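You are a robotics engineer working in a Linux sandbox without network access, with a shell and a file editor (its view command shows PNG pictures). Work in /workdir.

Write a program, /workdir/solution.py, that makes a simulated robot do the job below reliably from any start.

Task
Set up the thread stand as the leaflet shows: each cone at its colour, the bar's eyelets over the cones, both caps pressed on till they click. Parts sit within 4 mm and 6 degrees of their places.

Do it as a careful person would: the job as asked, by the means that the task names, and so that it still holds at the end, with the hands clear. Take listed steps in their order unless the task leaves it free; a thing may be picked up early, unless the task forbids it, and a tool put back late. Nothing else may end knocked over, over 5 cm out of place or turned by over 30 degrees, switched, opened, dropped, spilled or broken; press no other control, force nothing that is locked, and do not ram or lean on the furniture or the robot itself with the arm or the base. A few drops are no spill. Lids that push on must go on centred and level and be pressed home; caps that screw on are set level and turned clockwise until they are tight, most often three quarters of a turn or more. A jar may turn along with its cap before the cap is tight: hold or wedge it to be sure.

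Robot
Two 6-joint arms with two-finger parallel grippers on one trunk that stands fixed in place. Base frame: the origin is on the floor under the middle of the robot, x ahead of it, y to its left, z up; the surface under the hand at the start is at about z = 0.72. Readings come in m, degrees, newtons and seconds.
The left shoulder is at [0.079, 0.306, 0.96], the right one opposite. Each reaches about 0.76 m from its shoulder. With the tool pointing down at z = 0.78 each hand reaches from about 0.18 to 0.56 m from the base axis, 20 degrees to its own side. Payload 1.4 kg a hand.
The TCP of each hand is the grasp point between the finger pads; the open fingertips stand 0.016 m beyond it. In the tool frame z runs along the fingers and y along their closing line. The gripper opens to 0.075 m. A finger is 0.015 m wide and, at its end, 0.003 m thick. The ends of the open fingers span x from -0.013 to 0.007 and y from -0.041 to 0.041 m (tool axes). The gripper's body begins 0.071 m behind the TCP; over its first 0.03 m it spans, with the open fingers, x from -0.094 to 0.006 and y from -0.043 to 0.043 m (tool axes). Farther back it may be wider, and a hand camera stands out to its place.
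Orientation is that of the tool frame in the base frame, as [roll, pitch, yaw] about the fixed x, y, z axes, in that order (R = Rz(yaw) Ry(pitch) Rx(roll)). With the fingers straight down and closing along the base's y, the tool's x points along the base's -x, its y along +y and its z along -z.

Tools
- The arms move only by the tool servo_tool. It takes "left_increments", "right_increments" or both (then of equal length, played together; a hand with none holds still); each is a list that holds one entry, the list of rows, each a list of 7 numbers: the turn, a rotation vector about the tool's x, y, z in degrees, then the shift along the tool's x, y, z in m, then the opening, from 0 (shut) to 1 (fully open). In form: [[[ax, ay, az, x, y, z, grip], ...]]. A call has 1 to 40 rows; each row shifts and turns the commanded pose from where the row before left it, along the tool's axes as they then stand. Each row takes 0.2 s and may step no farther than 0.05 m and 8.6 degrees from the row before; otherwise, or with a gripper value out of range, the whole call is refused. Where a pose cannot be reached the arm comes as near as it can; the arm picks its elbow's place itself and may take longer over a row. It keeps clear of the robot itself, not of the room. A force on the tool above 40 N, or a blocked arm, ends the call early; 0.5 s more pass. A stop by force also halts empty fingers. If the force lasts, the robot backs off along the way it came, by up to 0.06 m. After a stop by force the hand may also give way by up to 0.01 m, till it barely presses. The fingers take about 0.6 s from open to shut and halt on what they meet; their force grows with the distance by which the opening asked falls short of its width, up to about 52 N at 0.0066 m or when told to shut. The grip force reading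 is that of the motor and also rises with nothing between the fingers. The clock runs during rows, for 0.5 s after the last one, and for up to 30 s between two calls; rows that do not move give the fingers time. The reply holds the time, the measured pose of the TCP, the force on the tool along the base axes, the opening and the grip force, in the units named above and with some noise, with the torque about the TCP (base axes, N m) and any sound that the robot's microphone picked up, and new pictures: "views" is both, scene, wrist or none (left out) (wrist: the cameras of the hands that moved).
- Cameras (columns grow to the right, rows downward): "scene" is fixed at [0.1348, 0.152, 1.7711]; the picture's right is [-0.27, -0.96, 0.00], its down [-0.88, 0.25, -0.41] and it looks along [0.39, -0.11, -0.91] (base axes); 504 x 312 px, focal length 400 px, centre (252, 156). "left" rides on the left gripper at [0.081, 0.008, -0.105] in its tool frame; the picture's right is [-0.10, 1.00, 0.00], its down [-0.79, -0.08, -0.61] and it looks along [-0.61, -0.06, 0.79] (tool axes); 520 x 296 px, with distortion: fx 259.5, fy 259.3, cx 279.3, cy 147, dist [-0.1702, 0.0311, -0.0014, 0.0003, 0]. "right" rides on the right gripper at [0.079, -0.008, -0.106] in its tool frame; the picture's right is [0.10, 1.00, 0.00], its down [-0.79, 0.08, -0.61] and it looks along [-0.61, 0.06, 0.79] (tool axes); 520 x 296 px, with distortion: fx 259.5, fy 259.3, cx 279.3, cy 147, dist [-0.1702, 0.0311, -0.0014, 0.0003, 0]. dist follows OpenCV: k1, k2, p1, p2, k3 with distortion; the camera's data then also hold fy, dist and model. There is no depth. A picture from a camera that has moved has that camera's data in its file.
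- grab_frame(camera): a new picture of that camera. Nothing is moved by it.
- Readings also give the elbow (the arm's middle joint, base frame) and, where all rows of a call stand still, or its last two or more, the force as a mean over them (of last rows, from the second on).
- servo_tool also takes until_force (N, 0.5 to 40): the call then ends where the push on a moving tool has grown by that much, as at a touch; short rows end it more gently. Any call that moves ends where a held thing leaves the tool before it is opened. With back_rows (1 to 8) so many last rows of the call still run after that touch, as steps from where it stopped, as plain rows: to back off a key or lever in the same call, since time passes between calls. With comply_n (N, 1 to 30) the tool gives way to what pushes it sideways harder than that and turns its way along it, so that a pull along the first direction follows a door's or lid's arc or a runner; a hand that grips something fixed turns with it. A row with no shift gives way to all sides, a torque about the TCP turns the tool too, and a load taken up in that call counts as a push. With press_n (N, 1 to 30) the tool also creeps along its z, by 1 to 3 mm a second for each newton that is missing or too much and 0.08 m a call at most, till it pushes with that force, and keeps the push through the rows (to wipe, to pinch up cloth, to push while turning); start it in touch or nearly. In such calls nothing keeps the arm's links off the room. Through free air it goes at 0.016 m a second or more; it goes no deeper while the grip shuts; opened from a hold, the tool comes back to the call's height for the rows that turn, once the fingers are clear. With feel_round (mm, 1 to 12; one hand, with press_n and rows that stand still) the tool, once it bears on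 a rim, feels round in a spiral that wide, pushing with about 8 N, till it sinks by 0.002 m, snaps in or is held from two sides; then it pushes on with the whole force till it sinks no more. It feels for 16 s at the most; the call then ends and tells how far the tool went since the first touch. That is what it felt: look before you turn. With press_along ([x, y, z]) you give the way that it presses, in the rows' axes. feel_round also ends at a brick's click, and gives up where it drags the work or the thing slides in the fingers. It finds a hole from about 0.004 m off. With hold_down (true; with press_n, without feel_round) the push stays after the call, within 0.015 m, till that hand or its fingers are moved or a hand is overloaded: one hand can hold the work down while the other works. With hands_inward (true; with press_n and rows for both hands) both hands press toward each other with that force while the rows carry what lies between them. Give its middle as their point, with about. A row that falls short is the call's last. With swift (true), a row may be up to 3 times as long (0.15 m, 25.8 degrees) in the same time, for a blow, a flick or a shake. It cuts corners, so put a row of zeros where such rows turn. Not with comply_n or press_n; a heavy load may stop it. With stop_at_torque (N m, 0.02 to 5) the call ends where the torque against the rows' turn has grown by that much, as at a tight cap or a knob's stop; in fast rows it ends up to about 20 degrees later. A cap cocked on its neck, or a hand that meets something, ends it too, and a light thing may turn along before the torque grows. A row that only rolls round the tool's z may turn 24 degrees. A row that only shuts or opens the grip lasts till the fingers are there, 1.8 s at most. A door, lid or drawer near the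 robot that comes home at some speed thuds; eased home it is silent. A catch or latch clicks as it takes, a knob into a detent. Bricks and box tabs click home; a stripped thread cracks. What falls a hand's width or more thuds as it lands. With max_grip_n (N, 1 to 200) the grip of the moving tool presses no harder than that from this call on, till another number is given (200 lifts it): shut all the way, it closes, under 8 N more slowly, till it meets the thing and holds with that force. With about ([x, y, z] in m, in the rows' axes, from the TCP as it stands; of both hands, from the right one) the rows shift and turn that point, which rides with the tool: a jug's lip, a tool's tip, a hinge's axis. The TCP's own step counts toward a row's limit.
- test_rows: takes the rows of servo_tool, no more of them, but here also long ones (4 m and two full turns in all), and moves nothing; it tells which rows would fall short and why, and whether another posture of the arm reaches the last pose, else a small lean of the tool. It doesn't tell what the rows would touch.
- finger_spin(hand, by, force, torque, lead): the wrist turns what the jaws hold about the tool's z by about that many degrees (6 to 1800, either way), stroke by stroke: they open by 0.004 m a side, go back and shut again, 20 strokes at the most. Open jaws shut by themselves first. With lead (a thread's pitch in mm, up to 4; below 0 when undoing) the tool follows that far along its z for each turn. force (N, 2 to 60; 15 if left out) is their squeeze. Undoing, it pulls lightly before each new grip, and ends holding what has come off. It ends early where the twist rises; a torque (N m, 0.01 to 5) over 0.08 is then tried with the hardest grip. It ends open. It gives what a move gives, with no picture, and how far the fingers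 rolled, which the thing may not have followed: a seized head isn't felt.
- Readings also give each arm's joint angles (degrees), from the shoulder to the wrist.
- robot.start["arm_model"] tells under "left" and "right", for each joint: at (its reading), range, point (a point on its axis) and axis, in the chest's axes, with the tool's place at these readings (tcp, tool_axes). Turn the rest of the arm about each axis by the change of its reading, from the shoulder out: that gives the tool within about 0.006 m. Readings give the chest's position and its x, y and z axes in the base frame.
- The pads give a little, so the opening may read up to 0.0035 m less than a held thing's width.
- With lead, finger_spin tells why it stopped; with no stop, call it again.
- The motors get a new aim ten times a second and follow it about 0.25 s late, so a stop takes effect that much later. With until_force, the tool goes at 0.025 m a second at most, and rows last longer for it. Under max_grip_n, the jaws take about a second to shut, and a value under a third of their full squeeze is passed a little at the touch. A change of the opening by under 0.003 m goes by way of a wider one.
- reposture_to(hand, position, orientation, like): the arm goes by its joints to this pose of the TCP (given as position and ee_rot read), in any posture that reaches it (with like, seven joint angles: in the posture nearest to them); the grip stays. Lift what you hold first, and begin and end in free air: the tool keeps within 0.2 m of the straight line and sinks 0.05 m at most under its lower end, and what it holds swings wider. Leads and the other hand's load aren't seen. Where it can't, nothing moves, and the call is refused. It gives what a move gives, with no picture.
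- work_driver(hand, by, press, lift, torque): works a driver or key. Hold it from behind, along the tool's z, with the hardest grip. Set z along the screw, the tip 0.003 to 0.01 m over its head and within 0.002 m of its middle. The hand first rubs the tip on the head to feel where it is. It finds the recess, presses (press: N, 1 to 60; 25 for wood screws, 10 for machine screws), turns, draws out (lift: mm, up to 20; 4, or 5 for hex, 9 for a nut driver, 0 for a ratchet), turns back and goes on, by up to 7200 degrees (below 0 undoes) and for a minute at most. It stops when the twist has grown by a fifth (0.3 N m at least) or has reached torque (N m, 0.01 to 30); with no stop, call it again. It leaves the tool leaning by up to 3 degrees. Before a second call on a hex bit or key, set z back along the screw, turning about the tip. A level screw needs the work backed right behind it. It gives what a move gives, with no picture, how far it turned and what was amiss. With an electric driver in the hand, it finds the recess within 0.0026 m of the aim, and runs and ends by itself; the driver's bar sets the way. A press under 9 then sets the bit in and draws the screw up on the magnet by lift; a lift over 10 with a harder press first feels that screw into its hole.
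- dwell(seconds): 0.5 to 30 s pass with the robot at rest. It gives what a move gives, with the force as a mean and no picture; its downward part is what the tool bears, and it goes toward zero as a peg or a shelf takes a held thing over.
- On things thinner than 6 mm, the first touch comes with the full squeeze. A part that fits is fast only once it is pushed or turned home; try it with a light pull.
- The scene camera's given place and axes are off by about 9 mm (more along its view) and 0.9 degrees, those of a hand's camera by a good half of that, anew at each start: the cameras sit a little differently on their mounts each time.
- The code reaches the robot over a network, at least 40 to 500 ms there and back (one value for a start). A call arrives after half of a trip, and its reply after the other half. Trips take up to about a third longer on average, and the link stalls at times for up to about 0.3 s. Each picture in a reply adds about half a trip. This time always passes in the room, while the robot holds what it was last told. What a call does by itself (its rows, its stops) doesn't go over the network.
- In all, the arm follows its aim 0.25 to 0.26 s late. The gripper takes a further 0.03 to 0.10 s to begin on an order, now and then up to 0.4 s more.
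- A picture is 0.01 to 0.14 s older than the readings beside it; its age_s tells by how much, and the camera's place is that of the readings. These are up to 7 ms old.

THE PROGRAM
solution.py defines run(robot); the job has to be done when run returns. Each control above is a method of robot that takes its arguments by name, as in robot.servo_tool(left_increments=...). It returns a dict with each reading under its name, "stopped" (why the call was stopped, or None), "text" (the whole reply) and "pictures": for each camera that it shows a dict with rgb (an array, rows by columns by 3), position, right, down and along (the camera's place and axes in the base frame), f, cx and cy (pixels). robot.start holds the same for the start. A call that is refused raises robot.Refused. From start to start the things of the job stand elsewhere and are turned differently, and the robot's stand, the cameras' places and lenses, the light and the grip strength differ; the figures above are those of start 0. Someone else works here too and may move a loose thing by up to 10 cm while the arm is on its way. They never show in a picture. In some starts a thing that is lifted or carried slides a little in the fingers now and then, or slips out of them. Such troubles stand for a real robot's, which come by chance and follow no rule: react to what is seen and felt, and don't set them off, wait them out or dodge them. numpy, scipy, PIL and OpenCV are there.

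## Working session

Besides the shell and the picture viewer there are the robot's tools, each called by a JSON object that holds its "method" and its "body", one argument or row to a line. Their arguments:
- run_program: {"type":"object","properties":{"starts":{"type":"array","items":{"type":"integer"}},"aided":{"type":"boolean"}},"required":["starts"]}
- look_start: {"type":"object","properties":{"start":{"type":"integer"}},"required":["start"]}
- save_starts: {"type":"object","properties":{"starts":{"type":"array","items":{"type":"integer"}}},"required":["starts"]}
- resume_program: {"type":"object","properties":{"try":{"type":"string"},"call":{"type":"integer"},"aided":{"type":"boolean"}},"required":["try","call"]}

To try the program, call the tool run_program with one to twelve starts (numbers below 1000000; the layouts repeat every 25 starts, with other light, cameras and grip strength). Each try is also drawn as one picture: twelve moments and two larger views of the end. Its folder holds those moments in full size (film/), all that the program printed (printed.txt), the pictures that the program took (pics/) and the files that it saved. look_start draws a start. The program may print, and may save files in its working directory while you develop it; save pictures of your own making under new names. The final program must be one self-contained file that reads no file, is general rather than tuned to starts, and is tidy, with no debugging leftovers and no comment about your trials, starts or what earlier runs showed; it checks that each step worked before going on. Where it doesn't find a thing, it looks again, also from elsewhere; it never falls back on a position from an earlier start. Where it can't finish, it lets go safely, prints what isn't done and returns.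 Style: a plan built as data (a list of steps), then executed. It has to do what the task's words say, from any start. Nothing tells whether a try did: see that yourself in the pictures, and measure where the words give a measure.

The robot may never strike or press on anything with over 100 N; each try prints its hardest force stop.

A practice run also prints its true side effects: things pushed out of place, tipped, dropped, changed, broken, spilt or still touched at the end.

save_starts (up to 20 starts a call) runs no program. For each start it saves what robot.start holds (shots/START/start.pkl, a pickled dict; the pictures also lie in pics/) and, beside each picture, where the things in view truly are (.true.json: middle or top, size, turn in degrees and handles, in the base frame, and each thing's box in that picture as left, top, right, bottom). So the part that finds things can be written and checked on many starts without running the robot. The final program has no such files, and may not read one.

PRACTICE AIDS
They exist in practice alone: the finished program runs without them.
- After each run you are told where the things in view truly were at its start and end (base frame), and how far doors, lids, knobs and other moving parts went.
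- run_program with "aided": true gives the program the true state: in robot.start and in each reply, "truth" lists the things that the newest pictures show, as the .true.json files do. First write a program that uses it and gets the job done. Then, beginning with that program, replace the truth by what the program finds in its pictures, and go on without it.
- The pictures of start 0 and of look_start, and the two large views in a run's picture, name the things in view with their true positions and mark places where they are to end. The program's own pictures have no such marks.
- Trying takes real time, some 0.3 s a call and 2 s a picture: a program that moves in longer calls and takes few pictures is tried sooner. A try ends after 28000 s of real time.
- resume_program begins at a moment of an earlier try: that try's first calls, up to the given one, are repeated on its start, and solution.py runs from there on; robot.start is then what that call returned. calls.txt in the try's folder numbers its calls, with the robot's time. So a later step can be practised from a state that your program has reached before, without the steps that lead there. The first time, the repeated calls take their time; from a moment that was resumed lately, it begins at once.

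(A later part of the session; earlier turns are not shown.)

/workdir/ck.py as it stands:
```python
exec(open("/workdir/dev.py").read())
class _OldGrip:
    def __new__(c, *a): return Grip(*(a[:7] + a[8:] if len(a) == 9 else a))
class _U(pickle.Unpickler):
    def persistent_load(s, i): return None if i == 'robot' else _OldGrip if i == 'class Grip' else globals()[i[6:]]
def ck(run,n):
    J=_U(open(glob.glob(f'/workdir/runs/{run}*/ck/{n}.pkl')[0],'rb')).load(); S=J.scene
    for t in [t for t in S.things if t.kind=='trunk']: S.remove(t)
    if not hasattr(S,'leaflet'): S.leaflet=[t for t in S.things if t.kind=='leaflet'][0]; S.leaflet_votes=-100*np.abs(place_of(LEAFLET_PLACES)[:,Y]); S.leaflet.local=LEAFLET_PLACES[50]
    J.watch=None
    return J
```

```bash
cd /workdir; cat src/e_scene.py
```

```text
# ---------------------------------------------------------------- the scene, kept up by looking

WANTED = {'pad': 4, 'holder': 4, **dict.fromkeys(CONES, 1), 'rack': 1, 'mast': 2, 'bar': 1, 'cap': 2}
FIXTURES = ('leaflet', 'walls')
TOPPLING = ('mast', 'bar')  # kinds that may still fall when they have been seated
TRUNK_FRONT = 0.168
BATCH = 400
MODEL_DOUBT = spread(0.2, 0.08)


def on_table(shape, pose, mm, askew=0.0):
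    """The doubt about a thing that rests within so many mm of a pose, and so many degrees off the level."""
    carry = adjoint(inverse(pose) @ shift(apply(pose, shape.middle)))
    return carry @ spread(np.array([mm, mm, 0.15 + askew / 2]),
                          np.array([0.1 + askew, 0.1 + askew, mm * MM / DEG / max(shape.size, 0.03)])) @ carry.T


class Scene:
    def __init__(self, start):
        self.belief = Belief()
        self.arms = [Arm(side, start, self.belief) for side in ('right', 'left')]
        self.base = self.leaflet = None
        self.things = []
        self.threads = np.zeros((len(SPINDLES), len(THREADS)))
        self.leaflet_votes = -100 * np.abs(place_of(LEAFLET_PLACES)[:, Y])
        self.astray = set()  # kinds of which one may lie anywhere and anyhow
        self.leads = {}  # for a kind that has gone missing, where it was last
        self.nooks = {}  # for a kind, the parents and poses into which one may have dropped
        self.letdowns = []  # poses of a hand at which something went wrong
        for arm in self.arms:
            self.find_fingers(arm, Picture(start['pictures'][arm.side]))

    def add(self, kind, parent, local, doubt):
        self.things.append(self.belief.add(Thing(kind, parent, local), doubt))
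        return self.things[-1]

    def remove(self, thing):
        for child in [other for other in self.things if other.parent is thing]:
            self.remove(child)
        self.things.remove(thing)
        self.belief.remove(thing)

    def lose(self, thing):
        """Takes out a thing that isn't where it was believed to be."""
        if thing in self.things:
            if thing.sightings > 1:
                self.astray.add(thing.kind)
            if thing.seat:
                self.nooks[thing.kind] = [(thing.parent, thing.local)]
            self.leads[thing.kind] = thing.middle
            self.remove(thing)

    def loose(self, kind=None):
        return [thing for thing in self.things if thing.kind in ((kind,) if kind else WANTED)
                and thing.seat is None and not isinstance(thing.parent, Arm)]

    def seated(self):
        """The thing that sits at its place, for each step that is done."""
        return {thing.seat[:2]: thing for thing in self.things if thing.seat}

    def count(self, kind):
        doubted = [thing for thing in self.loose(kind) if thing.misses]
        return sum(thing.kind == kind for thing in self.things) - len(doubted)

    def lacking(self):
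        return [kind for kind, count in WANTED.items() if self.count(kind) < count]

    def other(self, arm):
        return self.arms[arm is self.arms[0]]

    # -------- known things

    def take(self, origin, member, fit, gate=25):
        """Feeds a fit to the filter unless it is too far from what is expected."""
        soften = np.linalg.inv(np.eye(6) + fit.weight @ MODEL_DOUBT)
        if self.belief.surprise(origin, member, fit.pose, soften @ fit.weight) > gate:
            return False
        self.belief.absorb(origin, member, fit.pose, soften @ fit.weight, soften @ fit.pull)
        return True

    def find_fingers(self, arm, picture):
        """The fingers' outline tells where the camera sits on the hand."""
        doubt = self.belief.doubt_between(arm.camera, arm)
        fit = picture.search(fingers_shape(arm.opening), inverse(arm.camera.local), doubt, draws=4000, tries=6)
        arm.knows_camera = fit.score > 0.7 and self.take(arm.camera, arm, fit)

    def blockers(self, camera, shape=None, pose=None, without=None):
        """What may hide a shape at this pose in the camera's frame."""
        back, other = inverse(camera.pose), self.other(camera.parent)
        found = [(thing.shape, back @ thing.pose, 1.5 * MM) for thing in self.things if thing is not without]
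        found.append((hand_shape(round(other.opening, 3)), back @ other.pose, 2 * MM))
        if shape is None:
            return found
        middle = apply(pose, shape.middle)

        def in_line(blocker, at, _):
            centre = apply(at, blocker.middle)
            share = np.clip(centre @ middle / (middle @ middle), 0, 1)
            return norm(centre - share * middle) < blocker.size + shape.size

        return [blocker for blocker in found if in_line(*blocker)]

    def in_sight(self, arm, eye, points, owner):
        """Which of the points, which may lie in a thing that owns them, the arm's camera would see from there."""
        back = shift(-eye) @ arm.camera.pose
        blockers = [(shape, back @ pose, 0) for shape, pose, _ in self.blockers(arm.camera, without=owner)]
        return Picture.unblocked(points - eye, blockers)

    def track(self, picture, camera, thing, shifts):
        """Fits one known thing, which may have shifted by any of these doubts.

        True if it is there, False if it isn't, None if the picture can't tell.
        """
        shape, pose = thing.shape, inverse(camera.pose) @ thing.pose
        middle = apply(pose, shape.middle)
        if middle[2] + shape.size < 0.02 or norm(middle) > 0.62:
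            return None
        blockers = self.blockers(camera, shape, pose, thing)
        points, _, normals = picture.outline(shape, pose, blockers)
        if len(points) < 14:
            return None
        slopes = picture.slopes(pose, points, normals)
        share = len(points) / len(shape.edges(place_of(inverse(pose)))[0])

        def match(doubt):
            blur = np.sqrt(((slopes @ doubt) * slopes).sum(1).mean())
            if blur < 1.6:
                return picture.fit(shape, pose, doubt, blockers, slack=2.5 * blur), blur
            draws = int(min(40000, 300 + 40 * blur ** 2))
            return picture.search(shape, pose, doubt, blockers, draws=draws, tries=3 if blur < 8 else 10), blur

        doubt, shifted = self.belief.doubt_between(camera, thing), None
        fit, blur = match(doubt)
        if blur > 2.5 and share < 0.3:
            return None
        for more in shifts:
            if fit.score < 0.85:
                rival, rival_blur = match(doubt + more)
                self.note(thing, rival, rival_blur, -1)
                if rival.score > max(fit.score + 0.08, 0.66) and merit(rival) > merit(fit) + 2:
                    fit, blur, shifted = rival, rival_blur, more
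        self.note(thing, fit, blur, share)
        if fit.score > (0.55 if blur < 2.5 else 0.62) and fit.count >= 12:
            if shifted is None and self.take(camera, thing, fit):
                return True
            if shifts:
                self.belief.loosen(thing, shifts[0] if shifted is None else shifted)
                if self.take(camera, thing, fit):
                    return True
        return False if share > 0.55 or (shifts and len(points) > 30) else None

    def orient(self, picture, camera, mast):
        """Turns a lying mast end for end if the picture shows its pin at the other end."""
        pose, doubt = inverse(camera.pose) @ mast.pose, spread(np.array([1.5, 1.5, 12]), np.array([1, 1, 0]))
        blockers = self.blockers(camera, mast.shape, pose, mast)
        kept, turned = (picture.search(mast.shape, way, doubt, blockers) for way in (pose, pose @ END_FOR_END))
        self.say('orient', mast.middle, mast.pose[:3, 2], merit(kept), merit(turned))
        if merit(turned) > merit(kept) + 3:
            self.belief.reset(mast, None, camera.pose @ turned.pose, doubt)

    def note(self, *args):
        pass

    def say(self, *words):
        pass

    def see(self, arm, data, hunt=(), focus=None, shifts=()):
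        """Takes in a picture, and looks for things that lack or are of the kinds to hunt. Gives track's verdicts."""
        picture, camera = Picture(data), arm.camera
        if not arm.knows_camera:
            self.find_fingers(arm, picture)
        picture.mask_gripper(inverse(camera.local), arm.opening)
        if self.base is None and not self.find_base(picture, camera):
            return {}
        known = [thing for thing in self.things if thing.kind not in FIXTURES]
        if focus in self.loose('mast') and lies(focus.pose):
            self.orient(picture, camera, focus)
        known.sort(key=lambda thing: (thing is not self.base, bool(thing.misses), thing is focus, thing.parent is None))
        verdicts = {thing: self.track(picture, camera, thing, shifts if thing is focus else ()) for thing in known}
        seen = [thing for thing in known if verdicts[thing]]
        for thing, verdict in verdicts.items():
            if verdict:
                thing.sightings, thing.misses = thing.sightings + 1, 0
                self.belief.loosen(thing, spread(np.array([0.05, 0.05, 0.0]), 0) * (thing is not self.base))
            elif verdict is False and seen and thing not in [other.parent for other in seen]:
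                thing.misses += 1
        for thing in self.loose() + [thing for thing in self.seated().values() if thing.kind in TOPPLING]:
            if thing.misses > min(1, thing.sightings - 1):
                self.lose(thing)
        camera.sightings += len(seen)
        if camera.sightings and self.find_tint(picture, camera, self.base.pose):
            if verdicts[self.base]:
                self.read_labels(picture, camera)
                self.place_leaflet(picture, camera)
            for kind in WANTED:
                if kind in self.lacking() or (kind in hunt and kind not in (*OBLONG, 'mast')):
                    verdicts.update(dict.fromkeys(self.find(picture, camera, kind), True))
        return verdicts

    # -------- new things

    def find_tint(self, picture, camera, base):
        """The table's colour in this picture, against which other colours are told."""
        grid = np.mgrid[-0.17:0.27:0.015, -0.47:0.38:0.015, 0:1].reshape(3, -1).T
        grid = grid[(grid[:, 0] < -0.06) | (np.abs(grid[:, 1]) > 0.23)]
        rows, columns, ok = picture.cells(picture.pixels(apply(inverse(camera.pose) @ base, grid)))
        features = picture.features()[rows[ok], columns[ok]]
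        features = features[features[:, 2] > np.percentile(features[:, 2], 70) - 0.12] if len(features) else features
        if len(features) >= 20:
            picture.tint = np.median(features, 0)
        return picture.tint is not None

    def find_base(self, picture, camera):
        guess = shift((0.5, 0.02, TABLE))
        if not self.find_tint(picture, camera, guess):
            return False
        base = self.add('base', None, guess, spread(np.array([55, 55, 0.05]), np.array([0.02, 0.02, 3])))
        expected, doubt = inverse(camera.pose) @ guess, self.belief.doubt_between(camera, base)
        steps = np.random.default_rng(1).multivariate_normal(np.zeros(6), doubt, 60000, method='eigh')
        poses = expected @ from_twist(steps)
        colour, share = picture.colour_scores(base.shape, poses)
        poses = poses[np.argsort(-colour * (share > 0.4))[:1500]]
        order = np.argsort(-picture.edge_scores(base.shape, poses[0], poses, 9))
        fit = max((picture.search(base.shape, expected, doubt, start=pose, within=doubt / 80, tries=2)
                   for pose in poses[order[:8]]), key=merit)
        if fit.score < 0.66 or fit.count < 150 or not self.take(camera, base, fit):
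            self.remove(base)
            return False
        self.base = base
        self.leaflet = self.add('leaflet', base, LEAFLET_PLACES[len(LEAFLET_PLACES) // 2], spread(0, 0))
        self.add('walls', base, np.eye(4), spread(0, 0))
        return True

    def read_labels(self, picture, camera):
        """Gathers votes on which colour each spindle's label has."""
        points = apply(inverse(camera.pose) @ self.base.pose, self.base.shape.probes[1][1])
        rows, columns, ok = picture.cells(picture.pixels(points))
        ok &= picture.unblocked(points, self.blockers(camera, without=self.base))
        for i, colour in enumerate(THREADS):
            self.threads[:, i] += (picture.colour_map(colour)[rows, columns] * ok).reshape(len(SPINDLES), -1).sum(1)

    def place_leaflet(self, picture, camera):
        """Gathers votes on where the leaflet's two sides are."""
        back, blockers = inverse(camera.pose), self.blockers(camera, without=self.leaflet)
        poses = back @ self.base.pose @ LEAFLET_PLACES
        self.leaflet_votes += picture.step_scores(self.leaflet.shape, back @ self.leaflet.pose, poses, blockers)
        self.leaflet.local = LEAFLET_PLACES[self.leaflet_votes.argmax()]

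    def label_cones(self):
        """The cone that belongs on each spindle."""
        order = max(itertools.permutations(range(len(THREADS))),
                    key=lambda order: self.threads[range(len(order)), order].sum())
        return [CONES[i] for i in order]

    def free_spots(self, step, rim, gap, ignore=()):
        """Places on the table, this far inside its rim and this far from all things."""
        low, high = TABLE_TOP[0] + rim, TABLE_TOP[1] - rim
        spots = apply(self.base.pose, np.mgrid[low[0]:high[0]:step, low[1]:high[1]:step, 0:1].reshape(3, -1).T)
        return spots[self.distance(spots + 5 * MM * UP, ignore, within=2 * gap) > gap]

    def plate_spots(self, step, level):
        """Places at this level over the stand's plate, and just beyond its rim, where nothing stands."""
        low, high = PLATE_AREA
        spots = apply(self.base.pose, np.mgrid[low[0]:high[0]:step, low[1]:high[1]:step, level * MM:1].reshape(3, -1).T)
        return spots[self.distance(spots + 9 * MM * UP) > 6 * MM]

    def dropped_on_plate(self, thing):
        places = apply(inverse(self.base.pose) @ thing.pose, thing.shape.hull)[:, :2]
        return thing.kind in self.astray and ((PLATE_AREA[0] < places) & (places < PLATE_AREA[1])).all(1).any()

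    def guesses(self, picture, camera, kind, stance, spots):
        """Poses in this stance at which the picture shows the kind's colour, their edge scores, and their groups."""
        shape, back, blockers = SHAPES[kind], inverse(camera.pose), self.blockers(camera)
        sectors = np.zeros((1, 1))
        if kind in OBLONG or 0.1 < lean(stance) < 3:
            colour, points = shape.probes[0]
            painted = spots + apply(stance, points.mean(0))[2] * UP
            rows, columns, ok = picture.cells(picture.pixels(apply(back, painted)))
            spots = spots[picture.colour_map(colour)[rows, columns] * ok > 0.5]
            sectors = np.arange(0, 180 if kind in RACKS[::2] else 360, 4 if shape.size > 0.06 else 10) * DEG
            sectors = sectors.reshape(-1, 5 if shape.size > 0.06 else 3)
        tiles, found = spots[:, :2] // 0.08, [(np.zeros((0, 4, 4)), np.zeros(0), np.zeros(0))]
        for tile, yaws in itertools.product(np.unique(tiles, axis=0), sectors):
            here = spots[(tiles == tile).all(1)]
            facing = bearing(here[0] - place_of(camera.pose))
            poses = (shift(here)[:, None] @ turn(Z, facing + yaws) @ stance).reshape(-1, 4, 4)
            colour, share = picture.colour_scores(shape, back @ poses)
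            poses = poses[(colour > 0.65) & (share > 0.5)]
            if len(poses):
                scores = picture.edge_scores(shape, back @ poses[len(poses) // 2], back @ poses, 5)
                found.append((poses[scores > 0.1], scores[scores > 0.1], np.full((scores > 0.1).sum(), yaws[0])))
        poses, scores, groups = map(np.concatenate, zip(*found))
        best = np.argsort(-scores)[:4000]
        colour, share = picture.colour_scores(shape, back @ poses[best], blockers)
        best = best[(colour > 0.65) & (share > 0.5)]
        return poses[best], scores[best], groups[best] + 100 * lean(stance)

    def find(self, picture, camera, kind):
        """Looks for things of this kind that aren't known yet."""
        nooks = self.nooks.get(kind, []) + [(rack, shift(np.array(seat) * MM)) for rack in self.loose('rack')
                                            for seat in RACK_SEATS if kind == 'mast']
        doubt = spread(np.array([1, 1, 2]), np.array([1, 1, 0.3]))
        found = [self.confirm(picture, camera, kind, parent, [local], [doubt])
                 for parent, local in nooks if parent in self.things]
        if kind != 'mast':
            found += self.comb(picture, camera, kind, kind in self.astray and kind != 'rack')
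        return [thing for thing in found if thing]

    def comb(self, picture, camera, kind, astray):
        """Looks over the table; for a thing that is astray also over the plate, and in all its stances."""
        most, single, found = WANTED[kind] + 3, kind in OBLONG, []
        if kind == 'rack':
            kind = RACKS[max(0, WANTED['mast'] - self.count('mast'))]
        shape, spots = SHAPES[kind], self.free_spots(5 * MM, 0, 6 * MM)
        for level in LEDGES.get(kind, (PLATE,)) if astray else ():
            spots = np.r_[spots, self.plate_spots(5 * MM, level)]
        spots = spots[norm(spots - place_of(camera.pose), axis=1) < 0.58]
        stances = STANCES[kind] + SLANTS.get(kind, []) if astray else STANCES[kind][:1]
        poses, scores, groups = map(np.concatenate, zip(*[self.guesses(picture, camera, kind, stance, spots)
                                                          for stance in stances]))
        middles = apply(poses, shape.middle)
        for _ in range(most):
            if not len(scores) or scores.max() < 0.12 or (single and found):
                break
            away = norm(middles - middles[scores.argmax()], axis=1)
            near = np.flatnonzero((away < 0.012 + 0.3 * shape.size) & (scores > 0.5 * scores.max()))
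            near = near[np.argsort(-scores[near])]
            rivals = poses[near[np.sort(np.unique(groups[near], return_index=True)[1])][:12 if astray else 3]]
            for askew in (0, 8) if astray else (0,):
                doubts = [on_table(shape, pose, 6, askew) for pose in rivals]
                thing = self.confirm(picture, camera, kind, None, rivals, doubts)
                if thing:
                    found.append(thing)
                    break
            scores[away < (0.03 if thing else 0.012)] = -1
        return found

    def has_room(self, shape, pose):
        hull = apply(pose, shape.hull)
        return min(self.distance(hull).min(), hull[:, Z].min() - TABLE) > -6 * MM

    def confirm(self, picture, camera, kind, parent, rivals, doubts):
        """Adds a thing near the best of the rival poses if its outline and its colour are both there."""
        shape, best, best_score = SHAPES[kind], None, 0.68
        view, slopes = self.belief.relative(parent, camera)
        alike = [(thing.shape, inverse(camera.pose) @ thing.pose, 0) for thing in self.things if thing.kind == kind]
        for local, doubt in zip(rivals, doubts):
            expected = inverse(view) @ local
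            blockers, carried = self.blockers(camera, shape, expected), adjoint(inverse(expected)) @ slopes
            fit = picture.search(shape, expected, doubt + carried @ self.belief.doubt @ carried.T, blockers, draws=400)
            colour = picture.colour_scores(shape, fit.pose, blockers)[0]
            share = fit.count / max(1, len(shape.edges(place_of(inverse(fit.pose)))[0]))
            probes = apply(fit.pose, shape.probes[0][1])
            apart = (self.distance(apply(camera.pose, probes), [parent]) > 0).mean()
            unexplained = picture.unblocked(3 * probes, alike).mean()
            self.note(Thing(kind, None, local), fit, -colour, share)
            plain = share > 0.55 and apart == 1 if parent is None else share > 0.3 and apart > 0.6
            score = fit.score - 0.04 * (lean(local) > 45 * DEG)
            if plain and colour > 0.65 and unexplained > 0.4 and score > best_score:
                if parent or kind not in self.astray or self.has_room(shape, camera.pose @ fit.pose):
                    best, best_score = (fit, local, doubt), score
        if best is None:
            return None
        thing = self.add(kind, parent, *best[1:])
        if not self.take(camera, thing, best[0]):
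            self.remove(thing)
            return None
        thing.sightings = 1
        if kind in RACKS:
            thing.kind = 'rack'
            for seat in RACK_SEATS[:RACKS.index(kind)]:
                self.add('mast', thing, shift(np.array(seat) * MM), spread(0.7, np.array([1, 1, 0]))).sightings = 1
        return thing

    # -------- room to move

    def distance(self, points, ignore=(), within=0.06):
        """How far each point lies from all things; no more than within is told."""
        flat = points.reshape(-1, 3)
        least = np.full(len(flat), within)
        for thing in self.things:
            if thing not in ignore and not isinstance(thing.parent, Arm):
                local = apply(inverse(thing.pose), flat)
                near = ((local > thing.shape.low - within) & (local < thing.shape.high + within)).all(1)
                if near.any():
                    least[near] = np.minimum(least[near], thing.shape.distance(local[near]))
        return least.reshape(points.shape[:-1])

    def clearance(self, arm, q, opening, ignore=(), load=None, alone=False):
        """The least gap round the arm at these joints, with the load in its hand; alone, the other arm is at rest."""
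        if len(q) > BATCH:
            return np.concatenate([self.clearance(arm, q[i:i + BATCH], opening, ignore, load, alone)
                                   for i in range(0, len(q), BATCH)])
        frames = arm.true_frames(q)
        balls, radii = arm_balls(frames, opening)
        gaps = np.minimum(self.distance(balls, ignore) - radii, over_table(balls[..., Z], radii))
        own, other = arm_balls(frames)[0], arm_balls(self.other(arm).rest if alone else self.other(arm).frames)
        apart = norm(own[:, :, None] - other[0], axis=3) - other[1][:, None] - other[1]
        as_read = apply(arm.root @ forward(q)[:, 6], COARSE_HAND[:, :3])
        trunk = np.maximum(as_read[..., X] - TRUNK_FRONT, as_read[..., Z] - 0.9) - COARSE_HAND[:, 3]
        least = np.min([gaps.min(1), apart.min((1, 2)) - 0.035, trunk.min(1)], 0)
        if load is not None:
            points = apply(frames[:, 6], load)
            least = np.minimum(least, np.minimum(self.distance(points, ignore), points[..., 2] - TABLE).min(1))
        return least


def over_table(heights, radii):
    """The gaps to the table of balls at these heights; the fingers, whose balls are points, may graze it."""
    height = heights - radii - TABLE
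    return np.where(radii > 0, height + 2 * MM, np.where(height > 0, height + 12 * MM, 12 * MM + 12 * height))


def arm_balls(frames, opening=None):
    """Middles and radii of balls that fill the hand and the forearm; a few coarse ones if no opening is told."""
    hand = COARSE_HAND if opening is None else hand_balls(round(opening, 3))
    elbow, wrist = frames[..., 2:3, :3, 3], frames[..., 3:4, :3, 3]
    forearm = wrist + (elbow - wrist) * np.linspace(0, 1, 5)[:, None]
    return np.concatenate([apply(frames[..., 6, :, :], hand[:, :3]), forearm], -2), np.r_[hand[:, 3], [0.04] * 5]
```

```bash
cd /workdir; cat src/e_zfallen.py src/g_plan.py
```

```text
# ---------------------------------------------------------------- finding a fallen mast

# Bare steel has no colour of its own, and many edges in the room look like a mast's. So a fallen mast is sought
# among the edges that an earlier picture from the same place doesn't have.
Shot = namedtuple('Shot', 'arm tool camera picture')
STATIONS = np.r_[np.linspace(6, 158, 12), 169, 175, 181]  # along the mast, in mm


def shot_of(scene, arm, data):
    """The arm's newest picture, with the cones and the known masts masked."""
    picture = Picture(data)
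    for thing in scene.things:
        if thing.kind in (*CONES, 'mast'):
            picture.mask(apply(inverse(arm.camera.pose) @ thing.pose, thing.shape.skin))
    picture.mask_gripper(inverse(arm.camera.local), arm.opening)
    return Shot(arm, arm.pose, arm.camera.pose, picture)


def flank_edges(shot, poses, blur):
    """For each station of masts at these poses: how strong the weaker of its two edges is, and if both are in sight."""
    poses, picture = inverse(shot.camera) @ poses, shot.picture
    axis = apply(poses, np.outer(STATIONS, UP) * MM)
    aside = unit(np.cross(poses[:, None, :3, Z], axis)) * np.interp(STATIONS, *MAST.T[::-1])[:, None] * MM
    pixels = picture.pixels(np.array([axis + aside, axis - aside]))
    rows, columns, ok = picture.cells(pixels)
    return picture.edge_map(blur)[direction_of(pixels[0] - pixels[1]), rows, columns].min(0), ok.all(0)


def novelty(earlier, later, poses):
    """How much of a mast has appeared at each of the poses."""
    (before, known), (now, shown) = flank_edges(earlier, poses, 5), flank_edges(later, poses, 3)
    sights = unit(apply(poses, SHAPES['mast'].middle) - place_of(later.camera))
    broadside = norm(np.cross(sights, poses[:, :3, Z]), axis=1)
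    return broadside * ((np.maximum(now - before, 0) * known - 0.3 * np.maximum(0.5 - now, 0)) * shown).sum(1)


def masts_along(eye, rays, dice):
    """Poses of masts that run along the edge between two rays, with their lower end on the table or the stand."""
    ray, across = unit(rays.sum(0)), unit(np.cross(*rays))
    slope, along, aside, level = dice.uniform((-1.3, 0.01, -0.007, 0), (1.3, 0.165, 0.007, 1), (1000, 4)).T[..., None]
    axis = np.cos(slope) * unit(rays[1] - rays[0]) + np.sin(slope) * ray
    height = TABLE + SOCKET_TOP * MM * level ** 2 + along * axis[:, Z:] - MAST_TOP * MM * np.minimum(axis[:, Z:], 0)
    poses = shift(eye + (height - eye[Z]) / ray[Z] * ray + aside * across - along * axis)
    poses[:, :3, :3] = np.stack(np.broadcast_arrays(across, np.cross(axis, across), axis), 2)
    return poses


def can_rest(scene, poses):
    """Which of the poses of a mast are over the table, inside nothing, and upright or propped on both halves."""
    axes = apply(poses, np.outer(STATIONS[::2], UP) * MM)
    middles = apply(inverse(scene.base.pose), axes.mean(1))[:, :2]
    gaps = np.minimum(scene.distance(axes, within=0.02), axes[..., Z] - TABLE)
    lower, upper = gaps[:, :4].min(1), gaps[:, 4:].min(1)
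    propped = (lower < 0.016) & np.where(lean(poses) < 5 * DEG, True, upper < 0.016) & (lean(poses) < 115 * DEG)
    return propped & (gaps.min(1) > MM) & ((TABLE_TOP[0] < middles) & (middles < TABLE_TOP[1])).all(1)


def fallen_mast(scene, pairs):
    """The pose of a mast that is in the later shot of each pair and not in the earlier one, or None."""
    dice, poses, middle = np.random.default_rng(3), [], shift(SHAPES['mast'].middle)
    for earlier, later in pairs:
        edges = later.picture.straight_edges() @ later.camera[:3, :3].T
        edges = edges[edges[..., Z].mean(1) < -0.2]
        for rays in (*edges, *edges[:, ::-1]):
            guesses = masts_along(place_of(later.camera), rays, dice)
            scores = novelty(earlier, later, guesses)
            poses += list(guesses[scores > max(0.5, np.percentile(scores, 85))])
    poses = np.reshape(poses, (-1, 4, 4))
    for size in (3, 3, 2, 1, 0.5, 0):
        poses = poses[can_rest(scene, poses)]
        if not len(poses):
            return None
        scores = sum(novelty(*pair, poses) for pair in pairs)
        steps = dice.multivariate_normal(np.zeros(6), spread(np.array([1, 1, 4]), np.array([1, 1, 0])), 40) * size
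        best, poses = poses[scores.argmax()], poses[np.argsort(-scores)[:100], None] @ middle
        poses = (poses @ from_twist(np.r_[np.zeros((1, 6)), steps]) @ inverse(middle)).reshape(-1, 4, 4)
    scene.say('fallen', apply(best, SHAPES['mast'].middle), best[:3, 2], scores.max(), np.array([novelty(*pair, best[None])[0] for pair in pairs]))
    return best if scores.max() > 4 else None


# ---------------------------------------------------------------- choosing how to hold a part

# In mm: the point of the part that is gripped, where that lies in the tool frame, the width there, and how much
# lower and higher the fingers may stand. A round part has no azimuth. A less sure grip has a cost. The open
# fingers have some width to spare.
Grip = namedtuple('Grip', 'point tool width leeway azimuth force cost spare', defaults=[20])
# A move takes a thing, whose frame is turned to the pose pick, either to its seat or to a spot on the table.
# On its way the bar may make a stroke: pointing to an azimuth and dipping, it draws another thing back by a length.
Move = namedtuple('Move', 'cost thing arm grip hold pick spot stroke', defaults=[None])
Stroke = namedtuple('Stroke', 'thing azimuth dip length')

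FINGERTIP = (1, 0, 11)
GRIPS = {
    'pad': [Grip((0, 0, 7.8), FINGERTIP, 51, (3, 0.9), None, 30, 0)],
    'holder': [Grip((0, 0, 17), (0, 0, 9), 27, (3.5, 2.5), None, 30, 0),
               Grip((0, 0, 23.5), (3, 0, 12), 25, (3.5, 1.5), None, 20, 0.6)],
    **{cone: [Grip((0, 0, 60), (-3, 0, 2), 40, (4, 4), None, 35, 0)] for cone in CONES},
    'mast': [Grip((0, 0, 148), (-2, 0, 4), 13.5, (4, 4), None, 200, 0),
             Grip((0, 0, 128), (-2, 0, 4), 13.5, (4, 4), None, 200, 0.05),
             Grip((0, 0, 145), FINGERTIP, 13.5, (3, 1.5), None, 200, 0.4)],
    'bar': [Grip((0, 0, 8.5), FINGERTIP, 22, (3, 1.5), azimuth, 200, 0) for azimuth in (90, -90)]
    + [Grip((-31, y, 7.6), FINGERTIP, 3, (3, 1), 0, 200, 0.5) for y in (-37.5, 37.5)],
    'cap': [Grip((0, 0, 10), FINGERTIP, 19, (1.5, 1.5), None, 200, 0),
            Grip((0, 0, 7), FINGERTIP, 19, (1.5, 1.5), None, 200, 0.3)],
}
# Grips for a part in a tight place; good only for moving it to a better one.
SNUG = {
    kind: [grip._replace(point=point, tool=FINGERTIP, width=width, cost=0.7, spare=10)
           for grip in GRIPS[kind][:2 if kind == 'bar' else 1] for point, width in places]
    for kind, places in {
        'pad': [((0, 0, 7.8), 51)],
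        'holder': [((0, 0, 7), 27), ((0, 0, 15), 27), ((0, 0, 24), 25)],
        **dict.fromkeys(CONES, [((0, 0, 30), 47), ((0, 0, 50), 42), ((0, 0, 70), 38)]),
        'mast': [((0, 0, z), 13.5) for z in (10, 30, 55, 85, 115, 160)],
        'bar': [((0, y, 8.5), 22) for y in (-60, 0, 60)],
        'cap': [((0, 0, 8), 19)],
    }.items()
}
# Grips near an end of the bar, whose last wire then serves as a rake for a part that is out of reach.
RAKES = [grip._replace(point=(0, -88 * np.sign(grip.azimuth), 8.5)) for grip in GRIPS['bar'][:2]]
TILTS = np.r_[-175:45:5, 45:70:2.5, 70:181:5] * DEG
SPINS = np.add.outer((0, 180), (0, 8, -8, 16, -16, 28, -28, 42, -42, 60, -60, 80, -80)).ravel() * DEG
NO_MOVE = Move(np.inf, *[None] * 6)
BACK_OFF, HOOK_GAP, EASY_REACH = 0.05, 0.01, 0.65
FAIR_COST, RELAY_COST = 1.0, 0.4


def hold_for(grip, tilt):
    """The tool's pose in the part's frame."""
    facing = pointing((grip.azimuth or 0) * DEG, tilt)
    return shift(np.array(grip.point) * MM) @ facing @ shift(-np.array(grip.tool) * MM)


def backed_off(tool, distance=BACK_OFF):
    """The pose from which the fingers come in."""
    return shift(distance * unit(UP - tool[..., :3, 2])) @ tool


def gape(grip):
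    """How wide the fingers open to take a part."""
    return min(WIDEST, (grip.width + grip.spare) * MM)


@functools.cache
def hold_costs(kind, grip):
    """The cost of the grip at each tilt; endless where the part would meet the hand."""
    balls = hand_balls(round(gape(grip), 3))
    gaps = [(SHAPES[kind].distance(apply(hold, balls[:, :3])) - balls[:, 3]).min() for hold in hold_for(grip, TILTS)]
    costs = grip.cost + 0.3 * np.minimum(np.abs(TILTS - (50 if kind == 'mast' else 25) * DEG), 2)
    return np.where(np.array(gaps) > MM, costs, np.inf)


def rate_holds(scene, arm, grip, holds, poses, rise, ignore, opening, wanted=True):
    """For each pose of a part and each wanted hold: what it costs to have the hand there, and the part's best turn."""
    poses = poses[:, None]
    if grip.azimuth is None:
        ahead = np.where(lies(poses)[..., None], -UP, (place_of(poses) - place_of(arm.root)) * (1, 1, 0))
        poses = poses @ turn(Z, bearing(np.einsum('...ji,...j->...i', poses[..., :3, :3], ahead)) + SPINS)
    tools, balls = poses[:, :, None] @ holds, hand_balls(round(opening, 3))
    askew = np.abs(tools[..., 2, 1])
    able = (tools[..., 2, 2] < 0.1) & (askew < 0.3) & wanted
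    able[able] = (tools[able][:, 2, :3] @ balls[:, :3].T - balls[:, 3]).min(1) + tools[able][:, 2, 3] > TABLE - 2 * MM
    tools = tools[able]
    q, room = arm.joints_for(np.stack([tools, raised(tools, rise / 2), raised(tools, rise), backed_off(tools)], 1))
    room, gap = room.min(1), np.zeros(len(tools))
    if (room > 0).any():
        gaps = scene.clearance(arm, q[room > 0].reshape(-1, 6), opening, ignore, alone=True)
        gap[room > 0] = gaps.reshape(-1, 4).min(1)
    across = np.maximum(-np.sign(arm.root[1, 3]) * q[:, 0, 0] - 35 * DEG, 0)
    cost = (np.maximum(1 - gap / 0.012, 0) + 0.4 * np.maximum(1 - room / (15 * DEG), 0) + 5 * across ** 2
            + 0.25 * norm(q[:, 0, 4:], axis=1) * (grip.azimuth is None) + 3 * askew[able] + (gap < 1.5 * MM))
    for letdown in scene.letdowns:
        cost += 0.7 * np.exp(-(((tools - letdown)[:, :3] / (0.5, 0.5, 0.5, 0.03)) ** 2).sum((1, 2)))
    costs = np.full(able.shape, np.inf)
    costs[able] = np.where(gap > 0.2 * MM, cost, np.inf)
    return costs.min(1), poses[np.arange(len(poses))[:, None], costs.argmin(1)]


def rate_seat(scene, arm, grip, holds, seat, entry, ignore=(), wanted=True):
    costs, poses = rate_holds(scene, arm, grip, holds, raised(seat, 8 * MM)[None], entry + 7 * MM, ignore,
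                              (grip.width + 10) * MM, wanted)
    return costs[0], raised(poses[0], -8 * MM)


def lift_height(scene, thing):
    """How far a part has to rise to be clear of the table and of what it stands on or in."""
    points = apply(thing.pose, thing.shape.hull)
    for height in (0, 0.03, 0.05):
        lifted = points + height * UP
        if lifted[:, 2].min() > TABLE + 0.02 and scene.distance(lifted, [thing]).min() > 0.012:
            return height
    return 0.08


def resting_places(scene, kind, ignore):
    """Some roomy places on the table where a part of this kind can be put down, in each of its stances."""
    shape, chosen, dice = SHAPES[kind], [], np.random.default_rng(2)
    spots = shift(scene.free_spots(0.03, 0.035, 0.02 + min(shape.size, 0.026), ignore))
    for stance in STANCES[kind]:
        if lean(stance) > 120 * DEG or (kind == 'mast' and not lies(stance)):
            continue
        yaws = np.arange(0, 360, 30 if kind in OBLONG or lies(stance) else 360) * DEG
        poses = (spots[:, None] @ turn(Z, yaws) @ stance).reshape(-1, 4, 4)
        hulls = apply(poses, shape.hull[::3])
        inside = apply(inverse(scene.base.pose), hulls)[..., :2]
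        rim = np.minimum(inside - TABLE_TOP[0], TABLE_TOP[1] - inside).min((1, 2))
        room = np.minimum(scene.distance(hulls, ignore).min(1), rim + (0.03 if kind in OBLONG else 0))
        poses, room, best = poses[room > 0.018], room[room > 0.018], set()
        awkward = np.abs([norm((place_of(poses) - place_of(arm.root))[:, :2], axis=1) - 0.38 for arm in scene.arms])
        for stretch in (*awkward, awkward.max(0)):
            order = np.argsort(-room + 0.4 * stretch + dice.uniform(0, 0.03, len(room)))
            best.update(order[:6 if len(yaws) == 1 else 22])
        chosen += list(poses[sorted(best)])
    return np.reshape(chosen, (-1, 4, 4))


def best_move(scene, things, seat, entry, effort):
    """The first move of the cheapest way that brings one of the things to the seat.

    With an effort of 1 the way may lead by the table, with one of 2 it may begin with a snug grip.
    """
    kind, gone = things[0].kind, things if len(things) == 1 else []
    spots = resting_places(scene, kind, gone) if effort else np.zeros((0, 4, 4))
    grips = GRIPS[kind] + SNUG[kind] * (effort > 1)
    ways = [(arm, grip, hold_for(grip, TILTS)) for arm in scene.arms for grip in grips]
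    holding = np.array([hold_costs(kind, grip) for _, grip, _ in ways])
    seatable = np.isfinite(holding) & [(apply(holds, FINGER * MM)[..., 2].min(1) > -0.5 * MM) & (grip in GRIPS[kind])
                                       for _, grip, holds in ways]
    to_seat = holding + [rate_seat(scene, *way, seat, entry, gone, wanted)[0] for way, wanted in zip(ways, seatable)]
    at_spots, turned = map(np.array, zip(*[rate_holds(scene, *way, spots, 0.03, gone, gape(way[1]), np.isfinite(costs))
                                           for way, costs in zip(ways, holding)]))
    onward = to_seat
    for _ in range(2):
        from_spots = (at_spots + onward[:, None]).min((0, 2)) + RELAY_COST
        by_spots = holding[:, None] + at_spots + from_spots[:, None]
        onward = np.minimum(to_seat, by_spots.min(1, initial=np.inf))
    best = NO_MOVE
    for thing, (i, (arm, grip, holds)) in itertools.product(things, enumerate(ways)):
        costs, picks = rate_taking(scene, arm, grip, thing, np.isfinite(onward[i]))
        costs = costs + onward[i] + 0.5 * (thing.sightings < 2) + thing.misses + 0.5 * thing.tries
        k = costs.argmin()
        if costs[k] < best.cost:
            spot = turned[i, by_spots[i, :, k].argmin(), k] if onward[i, k] < to_seat[i, k] else None
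            best = Move(costs[k], thing, arm, grip, holds[k], picks[k], spot)
    return best


def rate_taking(scene, arm, grip, thing, wanted=True):
    """For each tilt: what it costs to have the hand at the thing and to lift it, and the thing's best turn."""
    costs, picks = rate_holds(scene, arm, grip, hold_for(grip, TILTS), thing.pose[None], lift_height(scene, thing),
                              [thing], gape(grip), wanted)
    return costs[0], picks[0]


def too_far(scene, thing):
    """Whether the thing lies on the table at the edge of the arms' reach, with no fair way to take it."""
    if thing.parent or min(norm(thing.middle - place_of(arm.root)) for arm in scene.arms) < EASY_REACH:
        return False
    return all((rate_taking(scene, arm, grip, thing)[0] + hold_costs(thing.kind, grip)).min() > 1.2 * FAIR_COST
               for arm in scene.arms for grip in GRIPS[thing.kind])


def hooking(grip, thing, azimuth, dip):
    """The bar's pose with its far end on the table and its last wire a little behind the thing."""
    end, frame = np.sign(grip.azimuth), shift((*thing.middle[:2], TABLE)) @ turn(Z, azimuth)
    behind, beside = np.abs(apply(inverse(frame) @ thing.pose, thing.shape.hull)[:, :2]).max(0)
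    pose = (shift((behind + HOOK_GAP, 0, 0)) @ turn(Y, dip) @ turn(Z, -end * np.pi / 2) @ turn(Y, -10 * DEG)
            @ shift((max(beside + 0.017, 0.038), -end * SPINDLES[0] * MM, 0)))
    return frame @ raised(pose, -apply(pose, SHAPES['bar'].skin)[:, Z].min())


def drawn(pose, azimuth, length):
    return shift(np.multiply.outer(length, -turn(Z, azimuth)[:3, X])) @ pose


def rate_stroke(scene, bar, grip, thing, azimuth, dip):
    """What the room round the bar and the thing costs at the best length of a stroke, and that length."""
    lengths = np.arange(11) * 0.01
    swept = [apply(drawn(pose, azimuth, lengths), part.shape.hull)
             for part, pose in ((bar, hooking(grip, thing, azimuth, dip)), (thing, thing.pose))]
    gaps = scene.distance(np.concatenate(swept, 1), [bar, thing]).min(1)
    least = np.minimum.accumulate(gaps)
    costs = np.maximum(1 - least / 0.012, 0) + np.maximum(1 - gaps / 0.025, 0) - 15 * lengths
    costs[(least < 2 * MM) | (lengths < 0.035)] = np.inf
    return costs.min(), lengths[costs.argmin()]


def best_rake(scene, things):
    """The cheapest move in which the bar draws one of the things nearer."""
    best = NO_MOVE
    for thing, bar, arm, grip in itertools.product(things, scene.loose('bar'), scene.arms, RAKES):
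        holds = hold_for(grip, TILTS)
        taking = hold_costs('bar', grip) + rate_taking(scene, arm, grip, bar)[0]
        for swerve, dip in itertools.product(np.arange(-40, 41, 10) * DEG, (18 * DEG, 8 * DEG)):
            azimuth = bearing(thing.middle - place_of(arm.root)) + swerve
            cost, length = rate_stroke(scene, bar, grip, thing, azimuth, dip)
            ends = drawn(hooking(grip, thing, azimuth, dip), azimuth, np.array([0, length]))
            costs = taking + cost + 0.7 * swerve ** 2
            costs += rate_holds(scene, arm, grip, holds, ends, 0.05, [bar], gape(grip), np.isfinite(costs))[0].sum(0)
            k = costs.argmin()
            if costs[k] < best.cost:
                best = Move(costs[k], bar, arm, grip, holds[k], bar.pose, bar.pose, Stroke(thing, azimuth, dip, length))
    return best


def viewpoint(scene, arm, points, worth, owner=None):
    """The pose from which the arm's camera sees the points best; worth rates a view's azimuth, dip and distance."""
    target = points.mean(0)
    swerve, dip, distance = (a.ravel() for a in np.meshgrid(
        np.arange(-90, 91, 10) * DEG, np.arange(15, 86, 10) * DEG, (0.18, 0.22, 0.27, 0.33, 0.4, 0.48)))
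    azimuth = bearing(target - place_of(arm.root)) + swerve
    eyes = target - distance[:, None] * pointing(azimuth, np.pi / 2 - dip)[:, :3, 2]
    tools = shift(eyes) @ pointing(azimuth, 70 * DEG - dip) @ shift(-place_of(arm.camera.local))
    q, room = arm.joints_for(tools)
    values = worth(azimuth, dip, distance) * (1 - 0.1 * np.abs(swerve)) * (room > 6 * DEG)
    best, best_value = None, 0
    for i in np.argsort(-values):
        if values[i] <= best_value:
            break
        if scene.clearance(arm, q[i:i + 1], WIDEST)[0] > 0.017:
            value = values[i] * scene.in_sight(arm, eyes[i], points, owner).mean()
            if value > best_value:
                best, best_value = tools[i], value
    return best
```

```bash
cd /workdir; cat src/f_move.py; sed -n 1,400p src/b_shapes.py | grep -n "SLANTS\|LEDGES\|STANCES\|PLATE_AREA\|TABLE_TOP" 
```

```text
# ---------------------------------------------------------------- moving

STIFFNESS = np.array([80.0, 80, 80, 10, 10, 10])
WIDEST = 0.075
WEIGHTS = {**dict.fromkeys(CONES, 0.55), 'mast': 0.5, 'bar': 0.5}
# Places that a route may lead by, from either of its ends: so far toward the shoulder, aside and up.
DETOURS = np.array([(back, 0, up) for up in (0, 0.03, 0.06, 0.1, 0.15) for back in (0, 0.05, 0.1, 0.17) if back or up]
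                   + [(back, aside, back / 2) for back in (0.03, 0.1) for aside in (-0.04, 0.04)])


class Mishap(Exception):
    """A step didn't go as planned."""


def eased(count):
    return (1 - np.cos(np.arange(1, count + 1) * np.pi / count)) / 2


def blended(a, b, shares):
    """Poses on the straight way from a to b."""
    return a @ from_twist(np.outer(shares, to_twist(inverse(a) @ b)))


def torques_for(q, point, force):
    """The joint torques for an upward force at a point of the tool frame."""
    frames = forward(q)
    push = force * frames[6, 2, :3]
    return jacobian(frames).T @ np.r_[push, np.cross(point, push)]


def sag(arm, q):
    """How far the weight of the held part bends the joints."""
    if arm.held is None:
        return 0
    return torques_for(q, apply(arm.held.local, arm.held.shape.middle), WEIGHTS.get(arm.held.kind, 0)) / STIFFNESS


def trailing(arm):
    """How far the joints trail their command, beyond their sag."""
    return arm.command - arm.q - sag(arm, arm.q)


class Mover:
    """Moves the arms by their joints, leading each joint by what its friction holds back."""

    def __init__(self, robot, scene):
        self.robot, self.scene = robot, scene
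        self.reply = robot.start
        self.unseen = None
        self.clicked = False

    def call(self, control, **arguments):
        self.unseen = None
        try:
            self.reply = control(**arguments)
        except self.robot.Refused as refusal:
            raise Mishap(str(refusal)) from refusal
        self.clicked |= any(sound in str(self.reply.get('heard')) for sound in ('snap', 'click'))
        return self.reply['stopped'] or ('a place is out of reach' if 'out of reach' in self.reply['text'] else None)

    def play(self, arm, commands, snap=False, **options):
        """Sends the joints through these commands, with a picture at the end if asked."""
        path = [arm.command]
        for command in commands:
            step = to_twist(inverse(forward(path[-1])[6]) @ forward(command)[6])
            count = int(max(norm(step[:3]) / 0.045, norm(step[3:]) / (7.5 * DEG))) + 1
            path += list(np.linspace(path[-1], command, count + 1)[1:])
        poses = forward(np.array(path))[:, 6]
        steps = [to_twist(step) for step in inverse(poses[:-1]) @ poses[1:]]
        rows = [[*map(float, step[3:] / DEG), *map(float, step[:3]), float(arm.grip)] for step in steps]
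        for first in range(0, len(rows), 40):
            options[arm.side + '_increments'] = [rows[first:first + 40]]
            options['views'] = 'wrist' if snap and first + 40 >= len(rows) else 'none'
            sent, stopped = path[first + 1:first + 41], self.call(self.robot.servo_tool, **options)
            arm.follow(self.reply, [] if stopped else sent)
            if stopped:
                arm.command, arm.adrift = arm.q.copy(), True
                raise Mishap(stopped)
            arm.command = sent[-1]
        self.unseen = arm if snap else None

    def anchor(self, arm):
        """Makes the pose that the arm has its commanded one, which isn't told at the start or after a stop."""
        if arm.adrift:
            self.play(arm, [arm.command])
            position, orientation, like = (self.reply[f'{arm.side}_{name}']
                                           for name in ('position', 'ee_rot', 'joint angles'))
            with contextlib.suppress(Mishap):
                self.call(self.robot.reposture_to, hand=arm.side, position=position, orientation=orientation, like=like)
                arm.command, arm.adrift = arm.q.copy(), False
                arm.follow(self.reply)

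    def look(self, arm, **interests):
        """Takes in the picture that the last move ended with, or else a new one."""
        if self.unseen is not arm:
            self.play(arm, [arm.command], snap=True)
        self.unseen = None
        return self.scene.see(arm, self.reply['pictures'][arm.side], **interests)

    def set_grip(self, arm, opening, **options):
        arm.grip = float(np.clip(opening / WIDEST, 0, 1))
        self.play(arm, [arm.command] * 2, **options)

    def trace(self, arm, path, free, snap):
        """Follows a path of joint readings that begins where the arm is; in free air it learns the joints' lag."""
        lead, slack, last, commands = np.clip(trailing(arm), *(1.5 * arm.lead)), arm.slack, arm.q, []
        for q in path:
            lead = np.where(q > last, np.minimum(lead + 30 * (q - last), np.maximum(lead, arm.lead[1])),
                            np.maximum(lead + 30 * (q - last), np.minimum(lead, arm.lead[0])))
            slack, last = np.clip(slack + (q - last) / (0.04 * DEG), -1, 1), q
            commands.append(q + lead + sag(arm, q) + (slack - arm.slack) * PLAY)
        last_stretch = path[-1] - np.array([arm.q] + list(path))[-12:]
        self.play(arm, commands + commands[-1:] * (8 if path[-1][2] < STRETCHED else 1), snap)
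        if free and not arm.adrift:
            for side, way in enumerate((-1, 1)):
                steady = (np.diff(way * last_stretch, axis=0) < 1e-6).all(0) & (way * last_stretch[0] > 2 * DEG)
                arm.lead[side] += 0.15 * steady * np.clip(trailing(arm) - arm.lead[side], -DEG, DEG)

    def glide(self, arm, *goals, pace=6 * MM, free=False, snap=False):
        """Takes the fingers along straight lines through the goals."""
        poses, here = [], arm.pose
        for goal in goals:
            step = to_twist(inverse(here) @ goal)
            count = int(max(norm(step[:3]) / pace, norm(step[3:]) / (pace * 4))) + 3
            poses, here = poses + list(blended(here, goal, eased(count))), goal
        path, room = arm.joints_for(np.array(poses), arm.slack)
        if room.min() < -9 * DEG:
            raise Mishap('a place is out of reach')
        self.trace(arm, path, free, snap)

    def bear(self, arm, point, force, rows=5):
        """Presses straight down at a point with so many newtons; 0 takes the push off again."""
        torques = torques_for(arm.q, apply(inverse(arm.pose), point), -1)
        command = arm.q + force * torques / STIFFNESS + FRICTION * np.tanh(20 * torques) * (force > 0)
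        self.play(arm, list(np.linspace(arm.command, command, rows + 1)[1:]) + [command])

    def route(self, arm, goal, opening, ignore=()):
        """Joint readings to pass through on a way to the goal that keeps clear of everything."""
        load = None if arm.held is None else apply(arm.held.local, arm.held.shape.hull)
        ends = np.array([arm.q, goal])
        poses = arm.true_frames(ends)[:, 6]
        end_gaps = self.scene.clearance(arm, ends, opening, ignore, load)
        vias = []
        for end, pose in zip(ends, poses):
            inward = turn(Z, bearing(place_of(arm.root) - place_of(pose)))
            q, room = arm.joints_for(shift(apply(inward, DETOURS)) @ pose)
            vias.append([tuple(end)] + [tuple(via) for via in q[room > 0]])

        @functools.cache
        def tip(q):
            return place_of(arm.true_frames(np.array(q))[6])

        @functools.cache
        def spare(a, b):
            q = np.linspace(a, b, int(max(norm(tip(a) - tip(b)) / 0.012, np.abs(np.subtract(a, b)).max() / 0.08)) + 2)
            away = norm(place_of(arm.true_frames(q)[:, 6:]) - place_of(poses), axis=2)
            need = np.minimum((end_gaps - MM + 0.25 * away).min(1), 0.016)
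            return (self.scene.clearance(arm, q, opening, ignore, load) - need).min()

        ways = [(tuple(arm.q), a, b, tuple(goal)) for a in vias[0] for b in vias[1]]
        ways.sort(key=lambda way: sum(norm(tip(a) - tip(b)) + 0.02 for a, b in zip(way, way[1:]) if a != b))
        for allowance in (0, 5 * MM, 10 * MM):
            for way in ways:
                if all(spare(way[i], way[i + 1]) > -allowance for i in (0, 2, 1)):
                    return [np.array(b) for a, b in zip(way, way[1:]) if a != b]
        raise Mishap('there is no free way')

    def travel(self, arm, goal, opening=None, ignore=(), snap=True):
        """Goes to a pose round whatever is in the way."""
        self.anchor(arm)
        q, room = arm.joints_for(goal, arm.slack)
        if room < -6 * DEG:
            raise Mishap('a place is out of reach')
        if self.scene.base is None:
            way = [q]
        else:
            way = self.route(arm, q, max(arm.opening, opening or 0), ignore)
        if opening is not None:
            arm.grip = opening / WIDEST
        path = [arm.q]
        for via in way:
            step = to_twist(inverse(forward(path[-1])[6]) @ forward(via)[6])
            count = int(max(norm(step[:3]) / 0.028, norm(step[3:]) / (4.7 * DEG))) + 3
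            path += list(path[-1] + np.outer(eased(count), via - path[-1])) + [via]
        self.trace(arm, path[1:] or path, True, snap)

268:STANCES = {kind: [resting(shape, pitch) for pitch in PITCHES.get(kind, (0,))]
270:SLANTS = {kind: [resting(SHAPES[kind], pitch) for pitch in pitches]
274:LEDGES = {'bar': (PLATE, SOCKET_TOP, PLATE + PAD + 93.8)}  # it may also drop onto the sockets or the cones
276:TABLE_TOP = np.array([(-0.195, -0.502), (0.288, 0.41)])
277:PLATE_AREA = np.array([(-0.057, -0.165), (0.092, 0.165)])
```

```bash
cd /workdir; cat x8.py; cat vs.py; cat lib.py; ls runs/036_start168 runs/036_start168/film | head -50; cat runs/036_start168/printed.txt | tail
```

```text
# forced drops in mid-carry (experiment): both masts, the bar and perhaps a cap
_r=np.random.default_rng([int(c) for c in os.path.basename(os.getcwd()) if c.isdigit()])
_s=int(os.getcwd().split('start')[-1].split('_')[0])
DROPS={('bar',0):list(_r.uniform(0.3,0.8,2))}
if _s%3: DROPS['mast',_s%2]=[_r.uniform(0.3,0.72)]
else: DROPS['cone',int(_r.integers(4))]=[_r.uniform(0.5,0.85)]
if RESUME: DROPS={}
_travel=Mover.travel; _trace=Mover.trace; _thread=Job.thread_on; _call=Mover.call
def _thread2(self,arm,step):
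    _G['drop']=DROPS[step[:2]].pop() if DROPS.get(step[:2]) else None; _G['armed']=False; _thread(self,arm,step)
def _travel2(self,arm,*a,**k):
    _G['armed']=arm.held is not None; _travel(self,arm,*a,**k)
def _call2(self,control,**k):
    o=_G.pop('open_to',None)
    if o:
        for key in k:
            if key.endswith('_increments'):
                for row in k[key][0][-3:]: row[6]=o
    return _call(self,control,**k)
def _trace2(self,arm,path,free,snap):
    share=_G.pop('drop',None) if _G.pop('armed',None) else None
    if not share: return _trace(self,arm,path,free,snap)
    k=min(len(path),30,max(3,int(share*len(path))+1))
    _G['open_to']=min(1,(arm.opening+0.014)/WIDEST); _trace(self,arm,path[:k],False,False); self.set_grip(arm,0)
    at=apply(inverse(self.scene.base.pose),place_of(arm.held.pose))/MM
    _say(None,'FORCED DROP',arm.held.kind,'%.2f'%share,at); print('DROP',arm.held.kind,at.round())
    raise Mishap('forced')
Mover.travel=_travel2; Mover.trace=_trace2; Job.thread_on=_thread2; Mover.call=_call2
# vs.py RUN scale cols [a b] : the program's views with its beliefs drawn in
exec(open('ck.py').read())
def views(run): return pickle.load(open(glob.glob(f'/workdir/runs/{run}*/views.pkl')[0],'rb'))
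def grid(ims,cols):
    ims=ims+[ims[0]*0]*(-len(ims)%cols); cv2.imwrite('v/a.png',np.vstack([np.hstack(ims[i:i+cols]) for i in range(0,len(ims),cols)]))
if __name__=='__main__':
    run,s,cols=sys.argv[1],float(sys.argv[2]),int(sys.argv[3]); a,b=(map(int,sys.argv[4:6]) if len(sys.argv)>4 else (0,999)); ims=[]
    for v in views(run):
        if a<=v['n']<=b:
            pic=Picture(v['data']); pic.mask_gripper(inverse(v['mount']),v['opening'])
            ims.append(draw(pic,[(SHAPES[k],inverse(v['camera'])@P,(),(0,255,0) if ok else (0,0,255) if ok is False else (0,255,255)) for k,P,ok,held,seated in v['things'] if not seated and k not in FIXTURES+('base',)],s=s,text='%d %s'%(v['n'],v['side'])))
    grid(ims,cols)
exec(open('ck.py').read())
def inc(f): exec(open(f).read().split("\nif __name__")[0],globals())
inc('vs.py')
DR={'025_start100':174,'025_start103':170,'025_start105':172,'025_start106':172,'025_start107':182,'025_start108':167,'025_start111':168,'033_start116':154,'034_start124':174}
runs/036_start168:
calls.txt
ck
film
film.png
log.pkl
out.txt
pics
printed.txt
solution.py
views.pkl

runs/036_start168/film:
00_0s.png
01_33s.png
02_76s.png
03_106s.png
04_159s.png
05_207s.png
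06_306s.png
07_384s.png
08_535s.png
09_666s.png
10_904s.png
11_960s.png
DROP blue cone [ -4. 134. 111.]
Trying again (cone): forced.
DROP bar [ -3.   8. 177.]
Trying again (bar): forced.
DROP bar [-31.  12. 209.]
Trying again (bar): forced.
Trying again (bar): the bar is not where it was.
Stopped, as no bar is in sight and in reach. Not done: bar 1, cap 1, cap 2.
```

```bash
cd /workdir; python vs.py 036_start168 1.3 3 227 236
```

```text
(no output)
```

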